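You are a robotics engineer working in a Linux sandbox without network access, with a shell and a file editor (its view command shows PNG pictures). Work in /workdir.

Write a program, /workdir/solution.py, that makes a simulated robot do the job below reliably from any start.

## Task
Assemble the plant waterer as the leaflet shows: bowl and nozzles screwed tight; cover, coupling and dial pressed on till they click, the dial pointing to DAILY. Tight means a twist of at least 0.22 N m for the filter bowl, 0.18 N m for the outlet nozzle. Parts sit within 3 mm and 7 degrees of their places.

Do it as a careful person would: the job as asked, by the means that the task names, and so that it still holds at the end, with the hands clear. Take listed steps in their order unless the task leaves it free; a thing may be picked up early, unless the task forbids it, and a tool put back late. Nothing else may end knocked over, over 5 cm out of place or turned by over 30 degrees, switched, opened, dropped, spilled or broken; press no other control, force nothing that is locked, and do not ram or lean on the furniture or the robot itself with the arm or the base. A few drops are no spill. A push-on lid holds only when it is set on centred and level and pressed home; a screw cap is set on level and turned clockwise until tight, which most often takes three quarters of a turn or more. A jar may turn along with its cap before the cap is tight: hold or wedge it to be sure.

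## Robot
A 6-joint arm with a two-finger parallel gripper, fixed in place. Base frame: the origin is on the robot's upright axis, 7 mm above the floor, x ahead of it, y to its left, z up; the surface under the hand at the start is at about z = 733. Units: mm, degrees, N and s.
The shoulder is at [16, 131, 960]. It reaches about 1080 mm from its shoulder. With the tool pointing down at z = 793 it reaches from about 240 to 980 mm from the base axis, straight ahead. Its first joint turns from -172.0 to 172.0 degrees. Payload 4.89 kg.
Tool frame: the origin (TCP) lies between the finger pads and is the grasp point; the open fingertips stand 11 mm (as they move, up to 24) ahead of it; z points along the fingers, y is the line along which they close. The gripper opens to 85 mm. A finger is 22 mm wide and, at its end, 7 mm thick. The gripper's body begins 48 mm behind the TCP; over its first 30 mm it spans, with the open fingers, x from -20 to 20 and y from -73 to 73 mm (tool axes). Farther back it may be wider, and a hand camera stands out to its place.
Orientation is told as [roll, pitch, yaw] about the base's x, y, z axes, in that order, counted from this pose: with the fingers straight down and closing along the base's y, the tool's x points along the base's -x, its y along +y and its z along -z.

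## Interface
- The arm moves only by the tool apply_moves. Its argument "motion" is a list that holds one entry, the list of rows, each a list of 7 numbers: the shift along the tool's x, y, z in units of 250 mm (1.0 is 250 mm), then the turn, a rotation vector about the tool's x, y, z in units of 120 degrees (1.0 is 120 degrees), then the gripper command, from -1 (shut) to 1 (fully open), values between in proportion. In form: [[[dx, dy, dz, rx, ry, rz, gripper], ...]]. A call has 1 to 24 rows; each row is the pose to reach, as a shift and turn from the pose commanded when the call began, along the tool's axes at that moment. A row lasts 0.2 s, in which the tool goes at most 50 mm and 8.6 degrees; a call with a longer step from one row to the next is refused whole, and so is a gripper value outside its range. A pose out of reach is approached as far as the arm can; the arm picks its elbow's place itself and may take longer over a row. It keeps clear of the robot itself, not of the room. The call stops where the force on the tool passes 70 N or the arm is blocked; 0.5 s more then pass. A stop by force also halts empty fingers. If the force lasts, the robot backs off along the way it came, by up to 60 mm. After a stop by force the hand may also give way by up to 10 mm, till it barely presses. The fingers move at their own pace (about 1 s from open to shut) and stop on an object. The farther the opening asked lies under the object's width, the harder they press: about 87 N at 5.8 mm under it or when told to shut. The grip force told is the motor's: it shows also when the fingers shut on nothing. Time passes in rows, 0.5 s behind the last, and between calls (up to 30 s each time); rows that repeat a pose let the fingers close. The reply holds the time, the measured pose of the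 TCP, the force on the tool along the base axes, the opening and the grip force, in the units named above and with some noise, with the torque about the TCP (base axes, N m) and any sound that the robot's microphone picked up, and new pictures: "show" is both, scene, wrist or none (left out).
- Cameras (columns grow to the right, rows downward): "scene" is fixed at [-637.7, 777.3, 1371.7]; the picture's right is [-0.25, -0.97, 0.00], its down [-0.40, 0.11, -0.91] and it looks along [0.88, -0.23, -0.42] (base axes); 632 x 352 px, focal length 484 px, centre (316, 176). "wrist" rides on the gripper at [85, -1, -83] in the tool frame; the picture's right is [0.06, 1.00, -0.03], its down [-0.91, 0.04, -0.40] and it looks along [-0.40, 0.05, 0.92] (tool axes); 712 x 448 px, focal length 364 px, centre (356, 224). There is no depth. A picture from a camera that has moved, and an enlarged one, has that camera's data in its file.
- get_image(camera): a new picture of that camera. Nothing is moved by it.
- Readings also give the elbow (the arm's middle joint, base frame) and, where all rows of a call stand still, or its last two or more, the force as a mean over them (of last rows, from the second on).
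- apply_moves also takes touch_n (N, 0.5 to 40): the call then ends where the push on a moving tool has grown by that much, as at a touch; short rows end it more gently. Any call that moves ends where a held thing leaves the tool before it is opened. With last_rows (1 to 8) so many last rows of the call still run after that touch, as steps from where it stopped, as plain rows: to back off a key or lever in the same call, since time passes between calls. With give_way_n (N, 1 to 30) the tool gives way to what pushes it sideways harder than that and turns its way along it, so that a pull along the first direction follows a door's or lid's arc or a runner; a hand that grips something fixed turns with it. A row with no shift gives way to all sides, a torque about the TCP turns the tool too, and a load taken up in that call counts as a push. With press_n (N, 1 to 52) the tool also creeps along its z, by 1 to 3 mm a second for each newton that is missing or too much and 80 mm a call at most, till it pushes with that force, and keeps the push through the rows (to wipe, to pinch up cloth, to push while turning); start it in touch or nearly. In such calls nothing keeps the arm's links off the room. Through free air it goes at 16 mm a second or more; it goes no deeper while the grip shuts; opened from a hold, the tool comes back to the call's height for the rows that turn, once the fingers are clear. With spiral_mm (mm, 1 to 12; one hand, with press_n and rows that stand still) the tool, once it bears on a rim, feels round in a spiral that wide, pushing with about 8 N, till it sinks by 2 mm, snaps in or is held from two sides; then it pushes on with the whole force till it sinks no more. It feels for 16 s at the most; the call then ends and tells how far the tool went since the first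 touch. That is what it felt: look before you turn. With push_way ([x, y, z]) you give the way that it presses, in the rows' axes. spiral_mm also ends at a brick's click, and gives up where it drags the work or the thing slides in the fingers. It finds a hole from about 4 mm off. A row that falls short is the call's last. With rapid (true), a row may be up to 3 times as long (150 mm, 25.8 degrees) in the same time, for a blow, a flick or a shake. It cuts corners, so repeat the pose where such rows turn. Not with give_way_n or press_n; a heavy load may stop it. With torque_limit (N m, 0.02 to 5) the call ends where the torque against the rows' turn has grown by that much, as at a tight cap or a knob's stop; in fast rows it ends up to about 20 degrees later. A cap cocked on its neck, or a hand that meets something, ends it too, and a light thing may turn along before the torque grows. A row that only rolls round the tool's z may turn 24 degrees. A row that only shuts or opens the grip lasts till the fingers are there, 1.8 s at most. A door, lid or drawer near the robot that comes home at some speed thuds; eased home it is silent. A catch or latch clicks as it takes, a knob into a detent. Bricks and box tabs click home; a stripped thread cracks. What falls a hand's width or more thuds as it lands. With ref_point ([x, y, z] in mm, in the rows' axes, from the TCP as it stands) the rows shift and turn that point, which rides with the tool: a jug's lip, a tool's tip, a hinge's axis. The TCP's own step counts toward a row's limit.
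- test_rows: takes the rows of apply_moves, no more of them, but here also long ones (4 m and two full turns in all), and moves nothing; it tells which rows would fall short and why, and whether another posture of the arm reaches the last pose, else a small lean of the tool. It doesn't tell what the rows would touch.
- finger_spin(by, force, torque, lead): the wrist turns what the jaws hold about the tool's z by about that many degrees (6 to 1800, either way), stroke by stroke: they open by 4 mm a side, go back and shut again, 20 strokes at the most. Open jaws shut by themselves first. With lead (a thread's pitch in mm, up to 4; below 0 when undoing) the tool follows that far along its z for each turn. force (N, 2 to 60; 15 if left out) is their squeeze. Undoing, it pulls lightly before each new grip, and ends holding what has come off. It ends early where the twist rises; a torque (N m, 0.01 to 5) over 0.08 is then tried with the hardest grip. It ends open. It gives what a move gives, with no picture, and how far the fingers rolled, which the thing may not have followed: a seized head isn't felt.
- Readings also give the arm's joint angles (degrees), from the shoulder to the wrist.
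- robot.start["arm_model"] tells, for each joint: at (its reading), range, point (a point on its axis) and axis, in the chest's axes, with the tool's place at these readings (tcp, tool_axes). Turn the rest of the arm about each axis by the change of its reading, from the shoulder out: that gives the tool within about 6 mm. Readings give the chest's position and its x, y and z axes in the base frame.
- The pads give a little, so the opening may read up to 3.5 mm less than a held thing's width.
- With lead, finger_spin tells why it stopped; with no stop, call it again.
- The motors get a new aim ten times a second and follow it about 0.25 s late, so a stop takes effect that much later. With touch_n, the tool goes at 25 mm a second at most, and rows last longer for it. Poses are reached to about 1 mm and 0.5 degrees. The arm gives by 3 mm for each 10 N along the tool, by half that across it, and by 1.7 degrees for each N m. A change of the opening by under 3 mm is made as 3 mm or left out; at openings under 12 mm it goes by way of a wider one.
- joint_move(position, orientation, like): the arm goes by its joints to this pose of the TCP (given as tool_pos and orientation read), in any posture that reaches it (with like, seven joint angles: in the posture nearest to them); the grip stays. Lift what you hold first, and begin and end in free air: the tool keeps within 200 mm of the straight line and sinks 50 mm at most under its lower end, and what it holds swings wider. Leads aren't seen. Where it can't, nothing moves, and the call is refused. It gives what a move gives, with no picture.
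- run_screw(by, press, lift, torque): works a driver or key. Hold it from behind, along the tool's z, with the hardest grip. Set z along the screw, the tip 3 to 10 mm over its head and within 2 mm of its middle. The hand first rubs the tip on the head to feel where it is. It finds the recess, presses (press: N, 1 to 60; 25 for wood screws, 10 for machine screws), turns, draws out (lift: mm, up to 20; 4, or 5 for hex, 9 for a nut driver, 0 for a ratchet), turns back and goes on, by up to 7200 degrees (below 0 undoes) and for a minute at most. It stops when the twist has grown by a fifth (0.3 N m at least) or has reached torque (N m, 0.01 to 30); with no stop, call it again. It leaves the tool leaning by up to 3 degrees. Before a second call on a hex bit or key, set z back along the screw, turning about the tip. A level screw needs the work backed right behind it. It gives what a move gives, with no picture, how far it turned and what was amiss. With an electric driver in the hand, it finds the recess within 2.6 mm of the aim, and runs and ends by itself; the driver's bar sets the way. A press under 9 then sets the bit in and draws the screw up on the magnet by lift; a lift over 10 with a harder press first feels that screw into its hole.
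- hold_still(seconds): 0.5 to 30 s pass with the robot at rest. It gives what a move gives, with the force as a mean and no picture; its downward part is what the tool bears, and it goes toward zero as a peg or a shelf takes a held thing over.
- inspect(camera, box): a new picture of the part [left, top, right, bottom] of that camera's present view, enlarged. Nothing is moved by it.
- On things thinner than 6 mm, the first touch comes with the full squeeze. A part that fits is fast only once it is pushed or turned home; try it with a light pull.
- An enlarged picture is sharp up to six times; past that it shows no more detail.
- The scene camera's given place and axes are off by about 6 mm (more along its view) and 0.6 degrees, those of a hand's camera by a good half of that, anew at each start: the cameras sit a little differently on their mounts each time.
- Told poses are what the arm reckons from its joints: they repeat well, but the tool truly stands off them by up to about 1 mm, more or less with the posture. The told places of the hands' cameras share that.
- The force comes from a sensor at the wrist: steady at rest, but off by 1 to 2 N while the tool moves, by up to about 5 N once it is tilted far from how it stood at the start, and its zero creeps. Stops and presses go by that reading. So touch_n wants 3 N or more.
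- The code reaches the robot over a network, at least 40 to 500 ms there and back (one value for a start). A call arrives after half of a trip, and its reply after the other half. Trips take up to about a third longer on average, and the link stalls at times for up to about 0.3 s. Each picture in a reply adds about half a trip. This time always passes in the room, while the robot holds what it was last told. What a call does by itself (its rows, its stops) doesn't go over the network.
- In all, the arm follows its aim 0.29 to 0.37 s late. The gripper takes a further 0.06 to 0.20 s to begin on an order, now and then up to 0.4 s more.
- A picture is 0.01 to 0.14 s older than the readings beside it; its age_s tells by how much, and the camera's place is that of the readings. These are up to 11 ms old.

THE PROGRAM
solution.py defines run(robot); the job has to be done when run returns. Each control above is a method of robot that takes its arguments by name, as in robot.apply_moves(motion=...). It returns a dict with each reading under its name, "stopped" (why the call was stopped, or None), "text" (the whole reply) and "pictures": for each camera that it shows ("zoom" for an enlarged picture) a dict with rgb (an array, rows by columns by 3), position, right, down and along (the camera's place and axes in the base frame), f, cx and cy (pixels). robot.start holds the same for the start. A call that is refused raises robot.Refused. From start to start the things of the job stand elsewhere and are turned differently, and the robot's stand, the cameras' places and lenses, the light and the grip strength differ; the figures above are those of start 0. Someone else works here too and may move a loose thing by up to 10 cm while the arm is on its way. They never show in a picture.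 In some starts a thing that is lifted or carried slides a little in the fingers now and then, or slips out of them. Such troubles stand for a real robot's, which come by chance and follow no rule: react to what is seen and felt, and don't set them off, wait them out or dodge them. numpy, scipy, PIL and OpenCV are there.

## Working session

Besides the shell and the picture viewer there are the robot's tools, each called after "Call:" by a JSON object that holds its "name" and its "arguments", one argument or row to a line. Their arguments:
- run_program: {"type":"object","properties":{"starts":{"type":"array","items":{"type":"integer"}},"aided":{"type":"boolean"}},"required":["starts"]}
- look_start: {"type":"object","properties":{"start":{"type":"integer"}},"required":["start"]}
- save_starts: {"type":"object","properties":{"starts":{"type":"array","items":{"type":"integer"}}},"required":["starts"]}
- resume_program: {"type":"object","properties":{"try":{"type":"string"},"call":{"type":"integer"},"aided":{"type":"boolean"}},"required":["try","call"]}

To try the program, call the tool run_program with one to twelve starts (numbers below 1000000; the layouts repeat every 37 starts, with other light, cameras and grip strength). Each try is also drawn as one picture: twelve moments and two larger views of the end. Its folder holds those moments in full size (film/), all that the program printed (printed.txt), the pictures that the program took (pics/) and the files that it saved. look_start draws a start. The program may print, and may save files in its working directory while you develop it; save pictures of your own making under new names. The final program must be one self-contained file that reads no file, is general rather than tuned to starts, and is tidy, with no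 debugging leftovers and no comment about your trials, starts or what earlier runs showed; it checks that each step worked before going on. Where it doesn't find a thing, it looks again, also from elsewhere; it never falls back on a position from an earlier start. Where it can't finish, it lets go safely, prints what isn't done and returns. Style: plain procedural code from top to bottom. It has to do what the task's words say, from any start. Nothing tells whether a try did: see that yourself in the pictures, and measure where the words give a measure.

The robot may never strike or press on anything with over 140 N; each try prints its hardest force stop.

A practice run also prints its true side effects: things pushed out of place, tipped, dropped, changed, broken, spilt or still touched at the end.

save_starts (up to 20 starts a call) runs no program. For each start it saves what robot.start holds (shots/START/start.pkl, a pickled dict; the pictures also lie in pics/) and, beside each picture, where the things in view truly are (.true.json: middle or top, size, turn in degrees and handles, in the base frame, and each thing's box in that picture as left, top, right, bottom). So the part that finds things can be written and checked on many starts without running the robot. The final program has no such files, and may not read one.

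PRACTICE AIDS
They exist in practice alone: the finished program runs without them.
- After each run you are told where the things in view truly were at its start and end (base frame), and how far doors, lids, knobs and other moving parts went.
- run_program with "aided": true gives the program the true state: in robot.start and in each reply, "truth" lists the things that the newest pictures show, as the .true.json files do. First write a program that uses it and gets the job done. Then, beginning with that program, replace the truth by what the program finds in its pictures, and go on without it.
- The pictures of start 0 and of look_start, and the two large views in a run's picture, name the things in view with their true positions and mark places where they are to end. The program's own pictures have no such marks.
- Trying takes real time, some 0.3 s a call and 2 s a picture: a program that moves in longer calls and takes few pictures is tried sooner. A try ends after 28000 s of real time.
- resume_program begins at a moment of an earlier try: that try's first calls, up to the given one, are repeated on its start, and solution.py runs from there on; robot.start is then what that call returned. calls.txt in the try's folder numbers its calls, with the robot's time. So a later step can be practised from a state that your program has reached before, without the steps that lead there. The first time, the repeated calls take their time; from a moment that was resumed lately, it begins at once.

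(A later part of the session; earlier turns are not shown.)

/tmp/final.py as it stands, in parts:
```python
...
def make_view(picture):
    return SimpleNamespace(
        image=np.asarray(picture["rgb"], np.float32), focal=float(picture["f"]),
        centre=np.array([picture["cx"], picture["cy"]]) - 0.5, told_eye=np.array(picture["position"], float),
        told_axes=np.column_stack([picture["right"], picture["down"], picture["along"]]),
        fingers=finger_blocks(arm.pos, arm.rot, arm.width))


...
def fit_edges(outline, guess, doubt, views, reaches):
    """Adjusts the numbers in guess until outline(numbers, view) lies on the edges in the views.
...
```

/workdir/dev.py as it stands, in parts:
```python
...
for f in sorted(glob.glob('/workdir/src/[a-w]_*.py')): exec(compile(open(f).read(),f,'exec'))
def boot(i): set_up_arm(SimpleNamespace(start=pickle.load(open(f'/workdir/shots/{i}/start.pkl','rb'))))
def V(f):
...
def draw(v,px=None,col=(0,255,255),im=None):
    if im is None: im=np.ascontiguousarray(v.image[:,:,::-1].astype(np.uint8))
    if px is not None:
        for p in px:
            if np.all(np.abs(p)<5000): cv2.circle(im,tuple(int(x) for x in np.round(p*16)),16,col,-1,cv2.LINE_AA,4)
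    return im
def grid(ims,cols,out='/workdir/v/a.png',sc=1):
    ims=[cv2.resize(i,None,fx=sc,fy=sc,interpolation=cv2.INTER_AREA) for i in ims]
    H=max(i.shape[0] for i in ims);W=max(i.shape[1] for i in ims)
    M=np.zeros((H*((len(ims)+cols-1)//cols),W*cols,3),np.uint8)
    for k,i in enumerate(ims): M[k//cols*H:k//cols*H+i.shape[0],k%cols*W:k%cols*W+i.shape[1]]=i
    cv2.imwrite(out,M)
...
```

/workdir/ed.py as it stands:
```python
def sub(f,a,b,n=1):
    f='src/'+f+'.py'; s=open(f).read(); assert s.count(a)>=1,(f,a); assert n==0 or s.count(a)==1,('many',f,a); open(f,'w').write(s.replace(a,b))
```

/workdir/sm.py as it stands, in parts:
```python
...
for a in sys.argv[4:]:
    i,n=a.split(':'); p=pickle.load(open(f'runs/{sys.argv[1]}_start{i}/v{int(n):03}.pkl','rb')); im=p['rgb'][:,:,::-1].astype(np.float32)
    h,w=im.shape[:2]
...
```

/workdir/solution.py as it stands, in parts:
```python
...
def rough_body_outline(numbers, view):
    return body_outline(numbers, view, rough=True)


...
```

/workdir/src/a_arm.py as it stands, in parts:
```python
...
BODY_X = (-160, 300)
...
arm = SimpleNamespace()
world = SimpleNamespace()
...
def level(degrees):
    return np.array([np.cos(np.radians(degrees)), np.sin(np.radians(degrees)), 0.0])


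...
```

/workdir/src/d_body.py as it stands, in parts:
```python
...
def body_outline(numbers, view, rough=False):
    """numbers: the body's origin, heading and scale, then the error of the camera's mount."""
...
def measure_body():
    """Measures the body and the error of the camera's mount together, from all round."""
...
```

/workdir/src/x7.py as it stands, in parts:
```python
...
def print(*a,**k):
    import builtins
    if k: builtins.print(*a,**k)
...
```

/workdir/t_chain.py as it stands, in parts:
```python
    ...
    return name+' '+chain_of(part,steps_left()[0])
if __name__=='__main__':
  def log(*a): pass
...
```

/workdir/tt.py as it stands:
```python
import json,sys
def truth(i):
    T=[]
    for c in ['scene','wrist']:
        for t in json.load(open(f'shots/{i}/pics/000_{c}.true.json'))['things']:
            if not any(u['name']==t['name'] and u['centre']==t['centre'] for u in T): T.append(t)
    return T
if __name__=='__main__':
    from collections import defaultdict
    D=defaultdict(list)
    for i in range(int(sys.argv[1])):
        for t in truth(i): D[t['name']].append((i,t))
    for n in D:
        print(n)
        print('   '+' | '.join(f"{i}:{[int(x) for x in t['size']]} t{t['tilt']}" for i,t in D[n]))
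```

```bash
cd /workdir && cat > pm.py <<'E'
# pm.py RUNDIR from to cols width
import sys,glob,re
from PIL import Image,ImageDraw
d=sys.argv[1]; a,b,cols,s=map(int,sys.argv[2:6])
num=lambda f:int(re.findall(r'(\d+)_[a-z]+\.png',f)[0])
fs=[f for f in sorted(glob.glob(d+'/pics/*.png'),key=num) if a<=num(f)<=b and (len(sys.argv)<7 or sys.argv[6] in f)]
h=int(s*448/712); im=Image.new('RGB',(cols*s,((len(fs)+cols-1)//cols)*h))
for k,f in enumerate(fs):
    p=Image.open(f).convert('RGB'); p.thumbnail((s,h)); ImageDraw.Draw(p).text((2,2),f.split('/')[-1][:-4],fill=(255,255,0)); im.paste(p,((k%cols)*s,(k//cols)*h))
im.save('v/a.png'); print(len(fs))
E
python pm.py runs/034_start30 1 44 5 300; cat src/a_arm.py | sed -n 85,210p
```

```text
17
    return np.array([point[0], point[1], z])


# ---------------------------------------------------------------- the arm

def take_reading(reply):
    arm.pos = np.array(reply["tool_pos"], float)
    arm.rot = Rotation.from_euler("xyz", reply["orientation"], degrees=True).as_matrix() @ FINGERS_DOWN
    arm.width = reply["gripper_width"]
    arm.grip = reply["grip_force"]
    arm.force = np.array(reply["contact_force"], float)
    arm.clicked |= "snap" in reply["text"].partition("heard:")[2].partition("\n")[0]
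    arm.torque = np.array(reply["torque"], float) #DEV
    return reply


def set_up_arm(robot):
    start = robot.start
    arm.robot = robot
    arm.opening = 85.0
    arm.load = None
    arm.clicked = False
    take_reading(start)
    model = start["arm_model"]
    point, axis = np.array(model["point"]), np.array(model["axis"])
    across = np.eye(3) - np.outer(axis[1], axis[1])
    arm.root = np.array(start["chest position"]) + point[0]
    arm.upper = np.linalg.norm(across @ (point[3] - point[1]))
    arm.fore = np.linalg.norm(across @ (point[4] - point[3]))
    arm.side = (point[5] - point[0]) @ axis[1]
    arm.wrist = (point[5] - point[6]) @ axis[5]
    arm.hand = (np.array(model["tcp"]) - point[5]) @ axis[6]
    arm.limits = np.array(model["range"])[[0, 1, 3, 4, 5, 6]]
    arm.limits[1, 0] = SHOULDER_MEETS_BODY
    view = start["pictures"]["wrist"]
    arm.eye = arm.rot.T @ (np.array(view["position"]) - arm.pos)
    arm.eye_axes = arm.rot.T @ np.column_stack([view["right"], view["down"], view["along"]])
    arm.focal = view["f"]
    arm.frame = np.array(view["rgb"].shape[1::-1])
    arm.eye_error = np.zeros(6)


def wrist_axes(pos, direction):
    """The hand's pivot, the arm's plane and the last but one joint's axis for a tool position and direction."""
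    pivot = pos - arm.hand * direction - arm.root
    reach = max(np.hypot(pivot[0], pivot[1]), arm.side + 1)
    bearing = heading(pivot) - np.degrees(np.arcsin(arm.side / reach))
    return pivot, bearing, unit(np.cross(level(bearing + 90), direction))


def joints_for(pos, rot):
    """The six joint angles at a tool pose, or None where the arm can't reach it with some room to spare."""
    pivot, bearing, axis = wrist_axes(pos, rot[:, 2])
    out = level(bearing)
    knuckle = pivot + arm.wrist * axis
    r, h = knuckle @ out, knuckle[2]
    bend = (r * r + h * h - arm.upper ** 2 - arm.fore ** 2) / (2 * arm.upper * arm.fore)
    if not -0.9 < bend < 0.985 or r < 110:
        return None
    elbow = np.arccos(bend)
    shoulder = np.arctan2(r, h) - np.arctan2(arm.fore * np.sin(elbow), arm.upper + arm.fore * bend)
    pitch = shoulder + elbow - np.arctan2(axis[2], -axis @ out)
    side = np.arccos(rot[:, 2] @ level(bearing + 90))
    roll = np.arctan2(np.cross(axis, rot[:, 0]) @ rot[:, 2], axis @ rot[:, 0])
    joints = np.array([bearing, *np.degrees([shoulder, elbow, pitch, side, roll])])
    inside = np.all(joints > arm.limits[:, 0] + 3) and np.all(joints < arm.limits[:, 1] - 3)
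    return joints if inside and 20 < joints[4] < 160 else None


def wrist_roll(pos, rot):
    axis = wrist_axes(pos, rot[:, 2])[2]
    return float(np.degrees(np.arctan2(np.cross(axis, rot[:, 0]) @ rot[:, 2], axis @ rot[:, 0])))


def poses_between(start, end, step=40.0, turn_step=7.5):
    """Poses along a straight way, turning the way round that the last joint allows."""
    (p0, r0), (p1, r1) = start, end
    roll0, roll1 = wrist_roll(p0, r0), wrist_roll(p1, r1)
    lean = turn_vector(swing(r0[:, 2], r1[:, 2]))
    count = max(1, int(np.ceil(np.linalg.norm(p1 - p0) / step)))
    while True:
        poses = []
        for share in np.linspace(0, 1, count + 1):
            pos, z = p0 + share * (p1 - p0), turn_by(share * lean) @ r0[:, 2]
            x = turn(z, roll0 + share * (roll1 - roll0)) @ wrist_axes(pos, z)[2]
            poses.append((pos, np.column_stack([x, np.cross(z, x), z])))
        largest = max(np.linalg.norm(turn_vector(a[1].T @ b[1])) for a, b in zip(poses, poses[1:]))
        if largest <= turn_step:
            return poses[1:]
        count = max(count + 1, int(count * largest / turn_step))


def send(poses, **options):
    """One call of apply_moves through poses that are given in the base frame."""
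    grip = float(np.clip(arm.opening / 42.5 - 1, -1, 1))
    rows = [[*(arm.rot.T @ (pos - arm.pos) / 250).tolist(), *(turn_vector(arm.rot.T @ rot) / 120).tolist(), grip]
            for pos, rot in poses]
    reply = take_reading(arm.robot.apply_moves(motion=[rows], **options))
    if "out of reach" in reply["text"] and not reply["stopped"]:
        reply["stopped"] = "out of reach"
    if arm.load and has_parted(reply):
        arm.load_width = np.inf
    return reply


def has_parted(reply):
    return "left the tool" in (reply["stopped"] or "")


def follow(poses, **options):
    for first in range(0, len(poses), 22):
        batch = poses[first:first + 22]
        reply = send(batch + batch[-1:] * 2, **options)
        if reply["stopped"]:
            break
    return reply


def move(pos, rot=None, step=40.0, **options):
    """Goes straight to a pose. Empty fingers go on when they are stopped for parting from a thing that they touched."""
    end = np.asarray(pos, float), arm.rot if rot is None else rot
    for _ in range(3):
        reply = follow(poses_between((arm.pos, arm.rot), end, step), **options)
        if arm.load or not has_parted(reply):
            break
    return reply
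```

View /workdir/v/a.png

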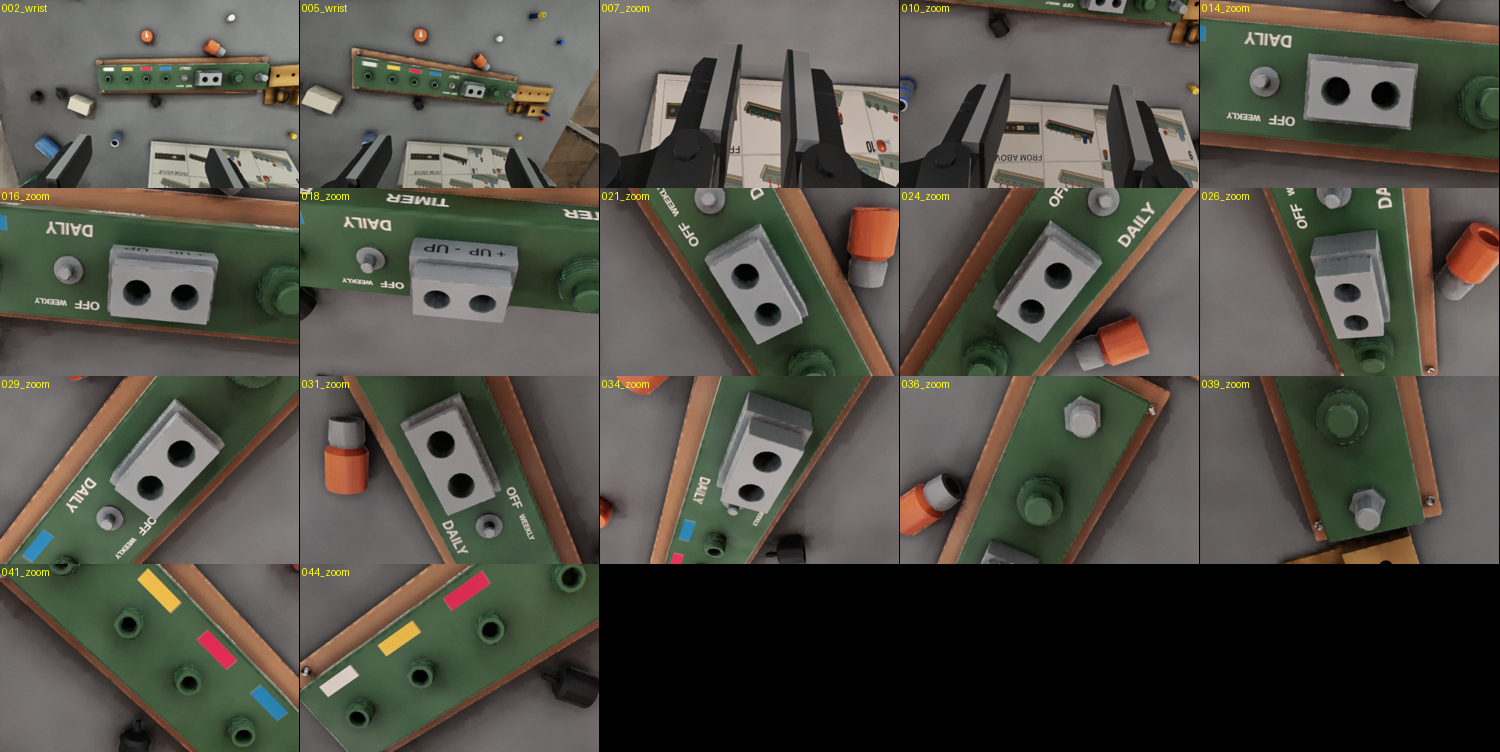

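```bash
cd /workdir && cat > rp.py <<'E'
from dev import *
import dev
from PIL import Image
num=lambda f:int(re.findall(r'(\d+)_[a-z]+\.png',f)[0])
def P(f):
    p=json.load(open(f[:-4]+'.json')); p['rgb']=np.array(Image.open(f).convert('RGB')); return p
def pics(d,a=1,b=99999): return [f for f in sorted(glob.glob(d+'/pics/*.png'),key=num) if a<=num(f)<=b]
def PV(f):
    p=P(f); A=np.column_stack([p['right'],p['down'],p['along']]); u,_,vt=np.linalg.svd(A@arm.eye_axes.T)
    arm.rot=u@vt; arm.pos=np.array(p['position'])-arm.rot@arm.eye; v=make_view(p); v.name=f.split('/')[-1][:-4]; return v
def replay(d,a=1):
    q=pics(d,a)
    dev.take_view=lambda *a,**k: PV(q.pop(0))
    dev.move=lambda *a,**k:{'stopped':None}
    dev.travel=lambda *a,**k:None
    def so(w): arm.width=w
    dev.set_opening=so
    return q
E
cat > t_b30.py <<'E'
from rp import *
i=int(sys.argv[2]); boot(i); q=replay(f'runs/{sys.argv[1]}_start{i}')
fe=dev.fit_edges; calls=[]
def f(o,g,d,v,r):
    n,s=fe(o,g,d,v,r); calls.append((o,n,s,v)); return n,s
dev.fit_edges=f
for k in range(5):
    calls.clear()
    try: measure_body(); ok=True
    except Setback as e: ok=False
    for c in calls[:3]+calls[-3:]: print(len(c[3]),c[1],round(c[1][4],4),round(c[2],3))
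    print(ok,q[0])
    if k==0:
        n,vs=calls[-1][1],calls[-1][3]
        grid([draw(v,body_outline(n,v)[0]) for v in vs],3,sc=.7)
    if ok: break
E
ls shots | tr '\n' ' '
```

```text
0 1 10 11 2 3 4 5 6 7 8 9 
```

Call:
{"name": "save_starts", "arguments": {
  "starts": [24,25,26,27,28,29,30,31,32,33,34,35]
}}

```text
shots/24: start.pkl, pics/000_scene.true.json, pics/000_wrist.true.json
shots/25: start.pkl, pics/000_scene.true.json, pics/000_wrist.true.json
shots/26: start.pkl, pics/000_scene.true.json, pics/000_wrist.true.json
shots/27: start.pkl, pics/000_scene.true.json, pics/000_wrist.true.json
shots/28: start.pkl, pics/000_scene.true.json, pics/000_wrist.true.json
shots/29: start.pkl, pics/000_scene.true.json, pics/000_wrist.true.json
shots/30: start.pkl, pics/000_scene.true.json, pics/000_wrist.true.json
shots/31: start.pkl, pics/000_scene.true.json, pics/000_wrist.true.json
shots/32: start.pkl, pics/000_scene.true.json, pics/000_wrist.true.json
shots/33: start.pkl, pics/000_scene.true.json, pics/000_wrist.true.json
shots/34: start.pkl, pics/000_scene.true.json, pics/000_wrist.true.json
shots/35: start.pkl, pics/000_scene.true.json, pics/000_wrist.true.json
```

```bash
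cd /workdir && python t_b30.py 034 30
```

```text
1 [547.84 431.37 732.14 136.15   1.03  -0.    -0.    -0.     0.     0.     0.  ] 1.0264 0.463
1 [444.32 530.26 732.44 316.42   1.03   0.    -0.    -0.    -0.    -0.    -0.  ] 1.0273 0.738
2 [443.73 530.75 730.34 316.57   1.03  -0.    -0.    -0.    -0.    -0.    -0.  ] 1.0321 0.759
15 [449.81 525.25 741.02 316.85   1.02  -3.8    1.39  -0.41  -0.08  -0.11  -0.19] 1.0177 0.447
15 [449.42 525.09 741.02 316.89   1.02  -3.71   1.28   0.4    0.01  -0.12  -0.25] 1.0185 0.374
9 [449.44 525.02 741.16 316.89   1.02  -3.71   1.28   0.4    0.01  -0.12  -0.25] 1.0182 0.398
False runs/034_start30/pics/046_wrist.png
1 [548.26 430.22 732.72 136.18   1.03  -0.    -0.    -0.     0.    -0.    -0.  ] 1.0283 0.461
1 [444.6  530.05 732.67 316.39   1.03   0.    -0.    -0.    -0.    -0.    -0.  ] 1.0283 0.711
2 [444.16 530.33 731.2  316.52   1.03  -0.    -0.     0.    -0.    -0.    -0.  ] 1.0319 0.74
15 [445.87 520.99 741.92 316.94   0.99  -2.42  -6.65   5.35  -0.67   0.26  -0.14] 0.9889 0.389
15 [446.   520.83 742.82 316.96   0.99  -2.24  -6.89   5.47  -0.85   0.19  -0.19] 0.9893 0.282
9 [445.99 520.85 742.89 316.96   0.99  -2.24  -6.89   5.47  -0.85   0.19  -0.19] 0.9897 0.268
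False runs/034_start30/pics/090_wrist.png
1 [548.12 430.57 732.79 135.89   1.03  -0.    -0.    -0.     0.     0.    -0.  ] 1.0263 0.477
1 [444.73 529.63 732.71 316.43   1.03   0.    -0.    -0.    -0.    -0.    -0.  ] 1.0258 0.725
2 [444.32 529.34 733.12 316.61   1.03  -0.    -0.    -0.    -0.    -0.    -0.  ] 1.025 0.762
15 [448.29 520.37 741.33 316.63   1.01   2.71  -3.79   1.37  -0.35  -0.87  -0.13] 1.0063 0.455
15 [448.32 520.59 741.22 316.57   1.01   2.98  -3.75   1.8   -0.34  -0.91  -0.13] 1.0069 0.34
9 [448.4  520.68 741.45 316.53   1.01   2.98  -3.75   1.8   -0.34  -0.91  -0.13] 1.007 0.384
False runs/034_start30/pics/131_wrist.png
1 [548.67 430.42 732.86 136.3    1.03   0.    -0.    -0.     0.    -0.    -0.  ] 1.0276 0.486
1 [444.58 529.66 732.59 316.44   1.03   0.    -0.    -0.    -0.    -0.    -0.  ] 1.027 0.731
2 [444.43 529.42 733.25 316.56   1.03  -0.    -0.    -0.    -0.    -0.    -0.  ] 1.0258 0.748
15 [443.42 525.32 740.47 317.71   1.02  -2.15  -4.65  -2.98  -0.73   0.34  -1.  ] 1.0217 0.403
15 [443.58 525.64 740.61 317.75   1.02  -1.68  -4.11  -2.89  -0.67   0.31  -1.02] 1.0214 0.278
9 [443.56 525.64 740.71 317.75   1.02  -1.68  -4.11  -2.89  -0.67   0.31  -1.02] 1.0214 0.27
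False runs/034_start30/pics/171_wrist.png
1 [547.71 430.51 732.75 136.22   1.03  -0.    -0.    -0.     0.     0.     0.  ] 1.0269 0.5
1 [444.28 529.8  732.76 316.45   1.03   0.    -0.    -0.    -0.    -0.    -0.  ] 1.0267 0.708
2 [443.94 529.91 732.23 316.67   1.03  -0.    -0.    -0.    -0.    -0.    -0.  ] 1.0287 0.749
15 [453.57 521.42 744.79 316.76   0.99  -1.8    0.55   4.45  -0.32  -0.6   -0.2 ] 0.9886 0.776
15 [453.58 521.51 744.71 316.74   0.99  -2.27   1.72   5.02   0.02  -0.46  -0.22] 0.9886 0.912
9 [453.57 521.48 744.71 316.75   0.99  -2.27   1.72   5.02   0.02  -0.46  -0.22] 0.9888 0.895
True runs/034_start30/pics/214_wrist.png
```

View /workdir/v/a.png

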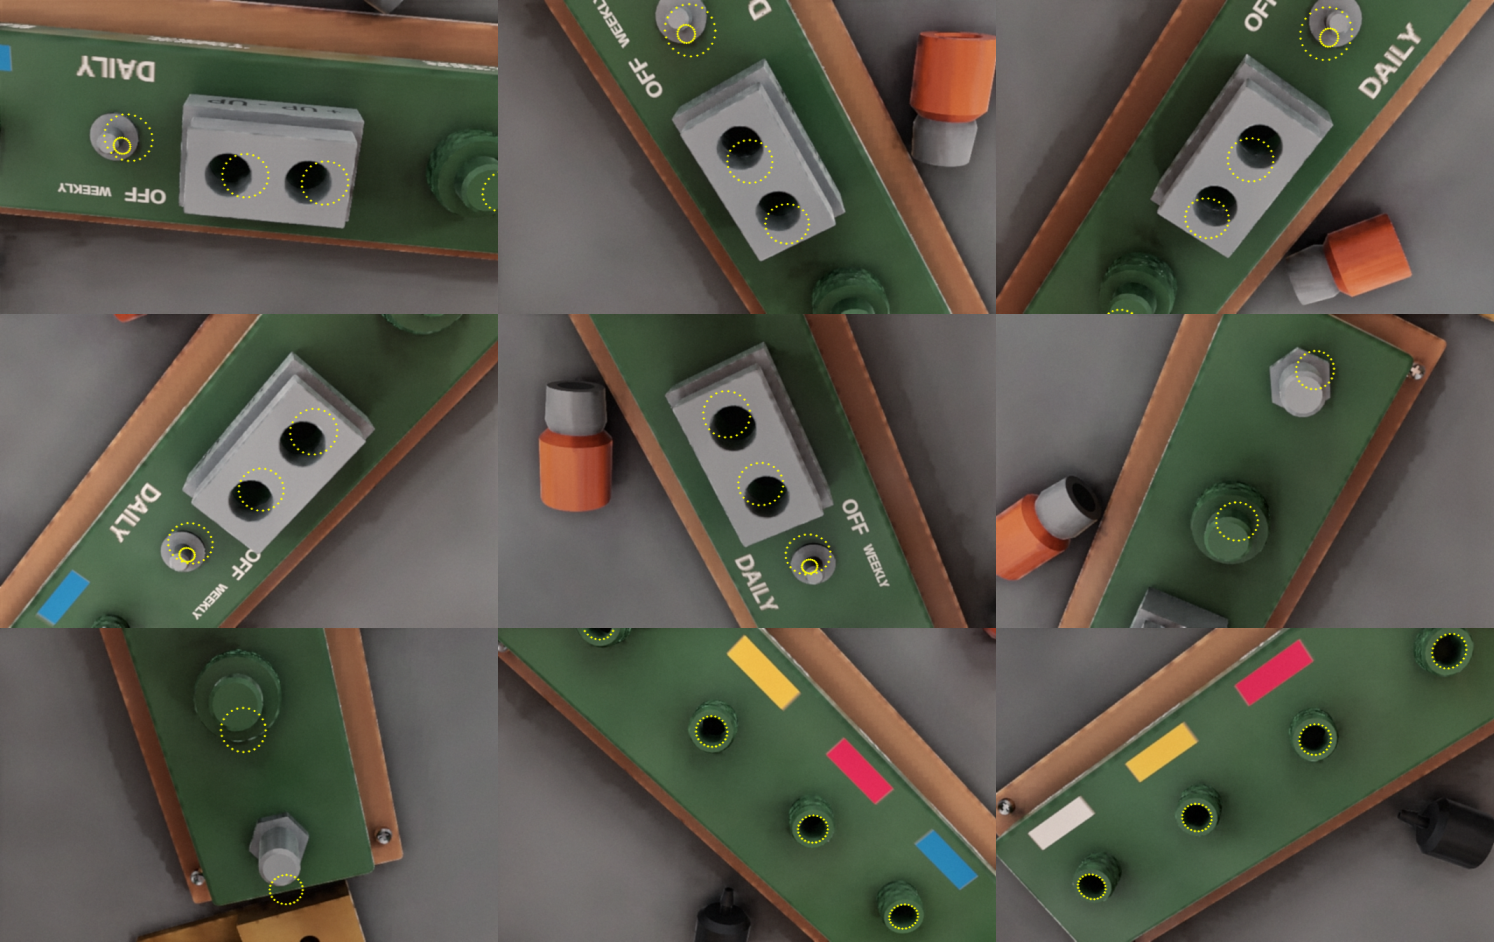

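```bash
cd /workdir && cat > t_ball.py <<'E'
import os; os.environ['OMP_NUM_THREADS']='1'; os.environ['OPENBLAS_NUM_THREADS']='1'
from rp import *
from multiprocessing import Pool
cv2.setNumThreads(1)
fe=dev.fit_edges
def one(a):
    d,dz=a; boot(0); st=dict(arm.robot.start); st['pictures']={c:P(f'{d}/pics/000_{c}.png') for c in('scene','wrist')}
    i=int(d.split('start')[1])
    if os.path.exists(f'shots/{i}'): boot(i)
    else:
        p=pickle.load(open(sorted(glob.glob(d+'/v*.pkl'))[0],'rb')); arm.robot.start=st
        arm.eye=p['tool_R'].T@(np.array(p['position'])-p['tool_p']); arm.eye_axes=p['tool_R'].T@np.column_stack([p['right'],p['down'],p['along']])
    q=replay(d); dev.ROUGH_TABLE_Z=733+dz; calls=[]
    def f(o,g,dd,v,r):
        n,s=fe(o,g,dd,v,r); calls.append((o,n,s,v)); return n,s
    dev.fit_edges=f; t=time.time()
    try: measure_body(); ok=True
    except Setback as e: ok=False
    c=max((c for c in calls if len(c[3])==1),key=lambda c:c[2]); n=calls[-1][1]
    a,b=body_outline(c[1],c[3][0]),body_outline(n,c[3][0]); e=np.linalg.norm(a[0]-b[0],axis=1).max()/b[3]
    return f'{d[5:]} dz{dz:+3} {ok} first {c[2]:.2f} err {e:4.1f} final {calls[-1][2]:.2f} {n[:4]} {n[4]:.4f} {time.time()-t:.0f}s'
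if __name__=='__main__':
    ds=[d for r in sys.argv[2:] for d in sorted(glob.glob(f'runs/{r}_start*'))]
    with Pool(os.cpu_count()) as p:
        for l in p.imap(one,[(d,int(z)) for d in ds for z in sys.argv[1].split(',')]): print(l,flush=True)
E
nproc; echo before; python t_ball.py 0 031 033 034
python - <<'E'
from ed import sub
sub('d_body','''def green_bar(view):''','''def rough_body_fit(numbers, doubt, views, reaches):
    """The best fit from several guesses for the body's two ends, which have other edges close by."""
    fits = []
    for rear, front in product((0, -12, 12), repeat=2):
        guess, stretch = np.array(numbers, float), (front - rear) / (BODY_X[1] - BODY_X[0])
        guess[:3] += (rear - stretch * BODY_X[0]) * level(guess[3])
        guess[4] += stretch
        fits.append(fit_edges(rough_body_outline, guess, doubt, views, reaches))
    return max(fits, key=lambda fit: fit[1])


def green_bar(view):''')
sub('d_body','''                fits.append(fit_edges(rough_body_outline, [*origin, way, scale, *[0] * 6],
                                      [8, 8, 10, 2, 0.03, *[0.003] * 6], [view], (8, 6, 4, 2)))''','''                fits.append(rough_body_fit([*origin, way, scale, *[0] * 6], [8, 8, 10, 2, 0.03, *[0.003] * 6], [view],
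                                           (8, 6, 4, 2)))''')
E
echo after; python t_ball.py 0 031 033 034
```

```text
2
before
031_start18 dz +0 True first 0.90 err  1.6 final 0.92 [557.07 398.25 747.57 312.51] 0.9430 1s
031_start19 dz +0 True first 0.91 err  1.7 final 0.90 [504.39 538.4  741.03 310.15] 0.9708 1s
031_start20 dz +0 True first 0.92 err  2.5 final 0.94 [555.64 350.28 731.13 309.32] 0.9286 1s
031_start21 dz +0 True first 0.93 err  1.5 final 0.92 [531.27 496.89 746.4  316.28] 0.9290 1s
031_start22 dz +0 True first 0.77 err  0.9 final 0.94 [408.76 526.33 732.5  318.36] 0.9240 1s
031_start23 dz +0 True first 0.84 err  1.5 final 0.89 [454.18 462.55 749.53 321.89] 0.9660 1s
033_start24 dz +0 True first 0.80 err  1.4 final 0.89 [522.66 417.04 737.11 308.09] 0.9913 1s
033_start25 dz +0 True first 0.94 err  1.0 final 0.95 [467.88 478.48 749.14 321.97] 0.9622 1s
033_start26 dz +0 True first 0.92 err  1.7 final 0.93 [612.98 406.78 736.54 309.45] 0.9349 1s
033_start27 dz +0 True first 0.95 err  1.4 final 0.93 [417.95 480.95 749.61 320.03] 0.9553 1s
033_start28 dz +0 True first 0.88 err  1.0 final 0.89 [808.54  46.   734.28 268.52] 0.9486 1s
033_start29 dz +0 True first 0.93 err  1.2 final 0.92 [549.38 464.21 730.48 313.12] 0.9421 1s
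034_start30 dz +0 False first 0.74 err  3.1 final 0.40 [449.44 525.02 741.16 316.89] 1.0182 1s
034_start31 dz +0 True first 0.94 err  1.5 final 0.95 [460.16 445.47 744.71 314.73] 0.9499 1s
034_start32 dz +0 True first 0.96 err  1.4 final 0.96 [492.47 464.05 732.27 317.87] 0.9952 1s
034_start33 dz +0 True first 0.88 err  1.7 final 0.93 [378.48 520.02 745.58 320.09] 0.9882 1s
034_start34 dz +0 True first 0.95 err  1.0 final 0.91 [502.32 415.12 738.15 315.81] 0.9354 1s
034_start35 dz +0 True first 0.92 err  1.7 final 0.96 [459.23 613.19 746.71 318.05] 0.9996 1s
after
031_start18 dz +0 True first 0.92 err  1.6 final 0.92 [557.07 398.25 747.57 312.51] 0.9430 1s
031_start19 dz +0 True first 0.92 err  1.7 final 0.90 [504.39 538.4  741.03 310.15] 0.9708 1s
031_start20 dz +0 True first 0.92 err  2.5 final 0.94 [555.64 350.28 731.13 309.32] 0.9286 1s
031_start21 dz +0 True first 0.93 err  1.5 final 0.92 [531.27 496.89 746.4  316.28] 0.9290 2s
031_start22 dz +0 True first 0.77 err  0.9 final 0.94 [408.76 526.33 732.5  318.36] 0.9240 1s
031_start23 dz +0 True first 0.86 err  2.0 final 0.89 [454.18 462.55 749.53 321.89] 0.9660 1s
033_start24 dz +0 True first 0.80 err  1.4 final 0.89 [522.66 417.04 737.11 308.09] 0.9913 1s
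033_start25 dz +0 True first 0.94 err  1.0 final 0.95 [467.88 478.48 749.14 321.97] 0.9622 1s
033_start26 dz +0 True first 0.92 err  1.7 final 0.93 [612.98 406.78 736.54 309.45] 0.9349 1s
033_start27 dz +0 True first 0.95 err  1.4 final 0.93 [417.95 480.95 749.61 320.03] 0.9553 1s
033_start28 dz +0 True first 0.88 err  1.0 final 0.89 [808.54  46.   734.28 268.52] 0.9486 1s
033_start29 dz +0 True first 0.94 err  1.1 final 0.92 [549.38 464.21 730.48 313.12] 0.9421 1s
034_start30 dz +0 False first 0.75 err  6.7 final 0.39 [448.86 525.54 742.31 316.92] 1.0220 1s
034_start31 dz +0 True first 0.94 err  1.5 final 0.95 [460.16 445.47 744.71 314.73] 0.9499 1s
034_start32 dz +0 True first 0.96 err  1.4 final 0.96 [492.47 464.05 732.27 317.87] 0.9952 1s
034_start33 dz +0 True first 0.89 err  1.8 final 0.93 [378.48 520.02 745.58 320.09] 0.9882 1s
034_start34 dz +0 True first 0.95 err  1.0 final 0.91 [502.32 415.12 738.15 315.81] 0.9354 1s
034_start35 dz +0 True first 0.95 err  1.2 final 0.96 [459.23 613.19 746.71 318.05] 0.9996 1s
```

```bash
cd /workdir && cmp solution.py final_v1.py; cat > t_b2.py <<'E'
from rp import *
boot(30); q=replay('runs/034_start30')
fe=dev.fit_edges; calls=[]
def f(o,g,d,v,r):
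    n,s=fe(o,g,d,v,r); calls.append((o,n,s,v)); return n,s
dev.fit_edges=f
try: measure_body()
except Setback: pass
good=np.array([453.57,521.48,744.71,316.75,0.9888,-2.27,1.72,5.02,0.02,-0.46,-0.22])
for c in calls: print(len(c[3]),c[1],round(c[1][4],4),round(c[2],3))
c=[c for c in calls if len(c[3])==2][0]; c3=[c for c in calls if len(c[3])==3][0]
ims=[]
for v in c3[3]:
    im=cv2.resize(draw(v),None,fx=2,fy=2)
    for n,col in((c[1],(0,255,255)),(good,(255,0,255))): draw(v,rough_body_outline(n,v)[0]*2+.5,col,im)
    ims.append(im[200:560] if len(ims)<2 else im[200:700])
cv2.imwrite('v/a.png',np.vstack(ims))
E
python t_b2.py
```

```text
1 [547.84 431.37 732.14 136.15   1.03  -0.    -0.    -0.     0.     0.     0.  ] 1.0264 0.463
1 [552.14 428.37 732.56 136.69   1.     0.    -0.    -0.     0.     0.     0.  ] 1.0011 0.484
1 [545.53 432.71 731.16 136.2    1.05   0.     0.    -0.    -0.    -0.    -0.  ] 1.0492 0.495
1 [552.27 426.95 731.01 135.88   1.05  -0.     0.    -0.     0.    -0.    -0.  ] 1.0484 0.486
1 [555.15 422.65 730.51 136.06   1.02  -0.     0.    -0.     0.     0.    -0.  ] 1.0212 0.417
1 [547.18 430.71 730.08 136.65   1.07  -0.     0.    -0.    -0.    -0.    -0.  ] 1.0716 0.47
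1 [541.4  438.62 731.9  136.53   1.    -0.    -0.    -0.     0.     0.     0.  ] 0.9981 0.505
1 [546.56 436.45 731.23 136.45   0.97  -0.    -0.    -0.     0.    -0.    -0.  ] 0.9672 0.454
1 [540.27 439.79 729.95 136.55   1.02  -0.    -0.    -0.     0.     0.     0.  ] 1.0165 0.516
1 [444.32 530.26 732.44 316.42   1.03   0.    -0.    -0.    -0.    -0.    -0.  ] 1.0273 0.738
1 [444.36 529.83 734.87 316.51   1.02   0.    -0.     0.    -0.    -0.    -0.  ] 1.02 0.745
1 [444.07 530.98 729.91 316.4    1.03  -0.    -0.    -0.    -0.    -0.    -0.  ] 1.0336 0.741
1 [437.99 533.95 731.85 317.04   1.05   0.     0.    -0.    -0.    -0.     0.  ] 1.054 0.613
1 [435.47 535.82 733.88 316.73   1.04   0.     0.     0.    -0.     0.     0.  ] 1.0385 0.465
1 [440.64 532.54 730.6  317.08   1.07  -0.     0.    -0.    -0.    -0.     0.  ] 1.0721 0.549
1 [450.66 524.29 731.63 316.62   1.     0.    -0.    -0.     0.     0.     0.  ] 0.9994 0.644
1 [446.12 527.24 739.37 316.61   1.     0.    -0.     0.    -0.     0.     0.  ] 1.0036 0.755
1 [453.46 521.74 730.59 316.45   1.02   0.    -0.    -0.     0.     0.    -0.  ] 1.0205 0.535
2 [444.07 529.67 733.07 316.55   1.03  -0.     0.     0.    -0.    -0.    -0.  ] 1.0264 0.765
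3 [444.1  528.26 736.76 316.79   1.02  -0.93   0.86   2.14   0.09   0.18  -0.2 ] 1.0154 0.686
4 [444.28 528.87 742.31 316.91   1.02  -1.36   1.14  -2.84  -0.15   0.33  -0.24] 1.0176 0.608
5 [444.67 527.66 742.39 317.03   1.01  -1.52  -0.23  -2.04  -0.32   0.29  -0.44] 1.0142 0.582
6 [444.19 525.09 741.4  317.24   1.01  -2.5   -2.96  -1.71  -0.41   0.25  -0.63] 1.0134 0.543
7 [444.98 525.76 741.95 317.38   1.01  -3.49  -2.26  -0.84  -0.5    0.38  -0.76] 1.011 0.504
8 [445.34 526.31 742.24 317.73   1.01  -4.01  -1.84  -1.13  -0.6    0.46  -0.98] 1.0113 0.479
9 [446.99 526.94 743.05 317.96   1.01  -5.73  -0.96  -1.52  -0.77   0.58  -1.16] 1.0114 0.479
10 [447.79 526.77 743.42 317.98   1.01  -6.24  -0.25  -1.47  -0.73   0.57  -1.15] 1.0104 0.476
11 [448.34 526.23 743.43 318.03   1.01  -5.66  -0.29  -1.    -0.71   0.45  -1.21] 1.0087 0.467
12 [448.82 526.08 742.77 317.43   1.02  -4.96   0.38  -2.96  -0.57   0.19  -0.75] 1.0174 0.459
13 [449.14 526.07 741.57 316.92   1.03  -4.73   1.4   -5.85  -0.34   0.06  -0.25] 1.0328 0.459
14 [449.15 525.94 742.25 316.88   1.02  -4.41   1.62  -2.18  -0.2   -0.    -0.2 ] 1.0186 0.439
15 [449.21 525.72 742.13 316.86   1.02  -4.22   1.42  -1.96  -0.18  -0.01  -0.15] 1.0212 0.459
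15 [448.91 525.57 742.3  316.9    1.02  -3.88   2.03  -1.52   0.04  -0.08  -0.26] 1.022 0.373
9 [448.86 525.54 742.31 316.92   1.02  -3.88   2.03  -1.52   0.04  -0.08  -0.26] 1.022 0.389
```

View /workdir/v/a.png

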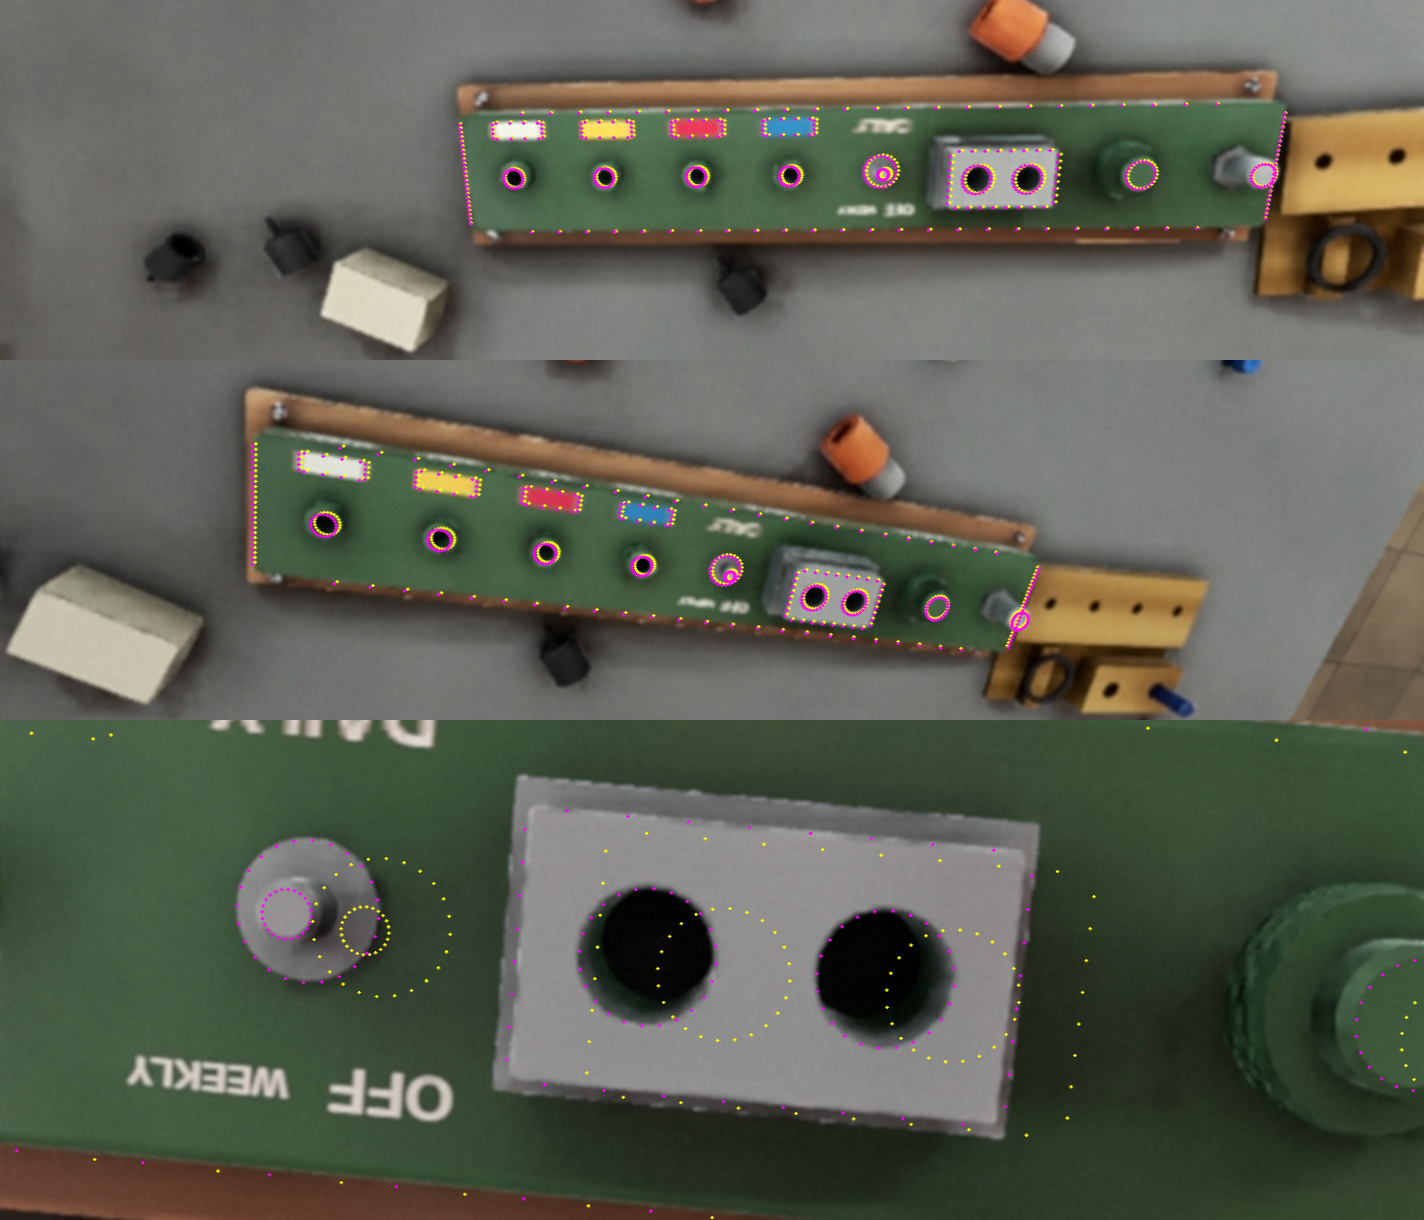

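```bash
cd /workdir && python - <<'E'
from ed import sub
sub('d_body','''    """The best fit from several guesses for the body's two ends, which have other edges close by."""
    fits = []
    for rear, front in product((0, -12, 12), repeat=2):
        guess, stretch = np.array(numbers, float), (front - rear) / (BODY_X[1] - BODY_X[0])
        guess[:3] += (rear - stretch * BODY_X[0]) * level(guess[3])
        guess[4] += stretch
        fits.append(fit_edges(rough_body_outline, guess, doubt, views, reaches))
    return max(fits, key=lambda fit: fit[1])
''','''    """The best fit from several guesses: in the first view a small body near by looks like a large one farther off."""
    eye, fits = views[0].told_eye, []
    for factor in (1, 0.98, 1.02, 0.96, 1.04, 0.94, 1.06):
        guess = [*(eye + factor * (numbers[:3] - eye)), numbers[3], factor * numbers[4], *numbers[5:]]
        fits.append(fit_edges(rough_body_outline, guess, doubt, views, reaches))
    return max(fits, key=lambda fit: fit[1])[0]
''')
sub('d_body','''                fits.append(rough_body_fit([*origin, way, scale, *[0] * 6], [8, 8, 10, 2, 0.03, *[0.003] * 6], [view],
                                           (8, 6, 4, 2)))''','''                fits.append(fit_edges(rough_body_outline, [*origin, way, scale, *[0] * 6],
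                                      [8, 8, 10, 2, 0.03, *[0.003] * 6], [view], (8, 6, 4, 2)))''')
sub('d_body','numbers, _ = fit_edges(rough_body_outline, numbers, doubt * ([1] * 5 + [0.01] * 6), wide, (6, 4, 2))','numbers = rough_body_fit(numbers, doubt * ([1] * 5 + [0.01] * 6), wide, (6, 4, 2))')
sub('d_body','numbers, _ = fit_edges(rough_body_outline, numbers, doubt, wide + close, (6, 3, 1.5))','numbers = rough_body_fit(numbers, doubt, wide + close, (6, 3, 1.5))')
E
python t_ball.py -12,0,20 031 033 034 | awk '{print}' | cut -c1-120
cat > t_b3.py <<'E'
from rp import *
boot(30); q=replay('runs/034_start30')
for k in range(5):
    arm.eye_error=np.zeros(6)
    try: measure_body(); print(world.origin,world.scale,arm.eye_error)
    except Setback as e: print(e)
E
python t_b3.py
```

```text
031_start18 dz-12 True first 0.90 err  1.6 final 0.92 [557.07 398.25 747.57 312.51] 0.9430 6s
031_start18 dz +0 True first 0.90 err  1.6 final 0.92 [557.07 398.25 747.57 312.51] 0.9430 6s
031_start18 dz+20 True first 0.91 err  1.6 final 0.92 [557.07 398.25 747.57 312.51] 0.9430 6s
031_start19 dz-12 True first 0.91 err  1.7 final 0.90 [504.39 538.4  741.03 310.15] 0.9708 6s
031_start19 dz +0 True first 0.91 err  1.7 final 0.90 [504.39 538.4  741.03 310.15] 0.9708 5s
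031_start19 dz+20 True first 0.91 err  1.7 final 0.90 [504.39 538.4  741.03 310.15] 0.9708 6s
031_start20 dz-12 True first 0.92 err  2.5 final 0.94 [555.64 350.28 731.13 309.32] 0.9286 5s
031_start20 dz +0 True first 0.92 err  2.5 final 0.94 [555.64 350.28 731.13 309.32] 0.9286 6s
031_start20 dz+20 True first 0.92 err  2.5 final 0.94 [555.64 350.28 731.13 309.32] 0.9286 5s
031_start21 dz-12 True first 0.93 err  1.5 final 0.92 [531.27 496.89 746.4  316.28] 0.9290 6s
031_start21 dz +0 True first 0.93 err  1.5 final 0.92 [531.27 496.89 746.4  316.28] 0.9290 6s
031_start21 dz+20 True first 0.93 err  1.5 final 0.92 [531.27 496.89 746.4  316.28] 0.9290 6s
031_start22 dz-12 True first 0.76 err  0.9 final 0.94 [408.76 526.33 732.5  318.36] 0.9240 6s
031_start22 dz +0 True first 0.77 err  0.9 final 0.94 [408.76 526.33 732.51 318.36] 0.9240 6s
031_start22 dz+20 True first 0.77 err  0.8 final 0.94 [408.76 526.33 732.51 318.36] 0.9240 6s
031_start23 dz-12 True first 0.84 err  1.5 final 0.89 [454.18 462.55 749.53 321.89] 0.9660 6s
031_start23 dz +0 True first 0.84 err  1.5 final 0.89 [454.18 462.55 749.53 321.89] 0.9660 6s
031_start23 dz+20 True first 0.84 err  1.5 final 0.89 [454.18 462.55 749.53 321.89] 0.9660 6s
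033_start24 dz-12 True first 0.80 err  1.4 final 0.89 [522.66 417.04 737.11 308.09] 0.9913 6s
033_start24 dz +0 True first 0.80 err  1.4 final 0.89 [522.66 417.04 737.11 308.09] 0.9913 6s
033_start24 dz+20 True first 0.80 err  1.4 final 0.89 [522.66 417.04 737.11 308.09] 0.9913 6s
033_start25 dz-12 True first 0.94 err  1.0 final 0.95 [467.88 478.48 749.14 321.97] 0.9622 6s
033_start25 dz +0 True first 0.94 err  1.0 final 0.95 [467.88 478.48 749.14 321.97] 0.9622 6s
033_start25 dz+20 True first 0.94 err  1.0 final 0.95 [467.88 478.48 749.14 321.97] 0.9622 6s
033_start26 dz-12 True first 0.93 err  1.7 final 0.93 [612.98 406.78 736.54 309.45] 0.9349 6s
033_start26 dz +0 True first 0.92 err  1.7 final 0.93 [612.98 406.78 736.54 309.45] 0.9349 6s
033_start26 dz+20 True first 0.93 err  1.7 final 0.93 [612.98 406.78 736.54 309.45] 0.9349 6s
033_start27 dz-12 True first 0.95 err  1.4 final 0.93 [417.95 480.95 749.61 320.03] 0.9553 6s
033_start27 dz +0 True first 0.95 err  1.4 final 0.93 [417.95 480.95 749.6  320.03] 0.9553 6s
033_start27 dz+20 True first 0.95 err  1.4 final 0.93 [417.95 480.95 749.61 320.03] 0.9553 6s
033_start28 dz-12 True first 0.88 err  1.0 final 0.89 [808.54  46.   734.28 268.52] 0.9486 6s
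033_start28 dz +0 True first 0.88 err  1.0 final 0.89 [808.54  46.   734.28 268.52] 0.9486 6s
033_start28 dz+20 True first 0.88 err  1.0 final 0.89 [808.54  46.   734.28 268.52] 0.9486 6s
033_start29 dz-12 True first 0.93 err  1.2 final 0.92 [549.38 464.21 730.48 313.12] 0.9421 6s
033_start29 dz +0 True first 0.93 err  1.2 final 0.92 [549.38 464.21 730.48 313.12] 0.9421 6s
033_start29 dz+20 True first 0.93 err  1.2 final 0.92 [549.38 464.21 730.48 313.12] 0.9421 6s
034_start30 dz-12 True first 0.74 err  2.4 final 0.86 [453.7  521.4  744.44 316.84] 0.9882 6s
034_start30 dz +0 True first 0.74 err  2.4 final 0.86 [453.7  521.4  744.44 316.84] 0.9882 6s
034_start30 dz+20 True first 0.73 err  2.4 final 0.86 [453.7  521.4  744.43 316.84] 0.9882 6s
034_start31 dz-12 True first 0.93 err  1.5 final 0.95 [460.16 445.47 744.71 314.73] 0.9499 6s
034_start31 dz +0 True first 0.94 err  1.5 final 0.95 [460.16 445.47 744.71 314.73] 0.9499 6s
034_start31 dz+20 True first 0.94 err  1.5 final 0.95 [460.16 445.47 744.71 314.73] 0.9499 6s
034_start32 dz-12 True first 0.97 err  1.4 final 0.96 [492.47 464.05 732.27 317.87] 0.9952 6s
034_start32 dz +0 True first 0.96 err  1.4 final 0.96 [492.47 464.05 732.27 317.87] 0.9952 6s
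034_start32 dz+20 True first 0.96 err  1.4 final 0.96 [492.47 464.05 732.27 317.87] 0.9952 6s
034_start33 dz-12 True first 0.87 err  1.7 final 0.93 [378.48 520.02 745.58 320.09] 0.9882 6s
034_start33 dz +0 True first 0.88 err  1.7 final 0.93 [378.48 520.02 745.58 320.09] 0.9882 6s
034_start33 dz+20 True first 0.88 err  1.7 final 0.93 [378.48 520.02 745.59 320.09] 0.9882 6s
034_start34 dz-12 True first 0.95 err  1.1 final 0.91 [502.32 415.12 738.15 315.81] 0.9354 6s
034_start34 dz +0 True first 0.95 err  1.0 final 0.91 [502.32 415.12 738.15 315.81] 0.9354 6s
034_start34 dz+20 True first 0.95 err  1.0 final 0.91 [502.32 415.12 738.15 315.81] 0.9354 6s
034_start35 dz-12 True first 0.91 err  1.7 final 0.96 [459.23 613.19 746.71 318.05] 0.9996 6s
034_start35 dz +0 True first 0.92 err  1.7 final 0.96 [459.23 613.19 746.71 318.05] 0.9996 6s
034_start35 dz+20 True first 0.91 err  1.7 final 0.96 [459.23 613.19 746.71 318.05] 0.9996 6s
[453.7  521.4  744.44] 0.9881958962825486 [-2.43  2.19  5.43  0.18 -0.41 -0.31]
[453.63 521.5  744.41] 0.9886329480078292 [-2.31  1.96  5.19  0.11 -0.44 -0.23]
[453.59 521.47 744.24] 0.9888479114563135 [-2.37  2.26  5.45  0.21 -0.42 -0.27]
[453.63 521.49 744.53] 0.9885163540609245 [-2.32  2.05  5.31  0.12 -0.43 -0.23]
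[453.57 521.48 744.72] 0.9887596630431071 [-2.27  1.72  5.02  0.02 -0.46 -0.22]
```

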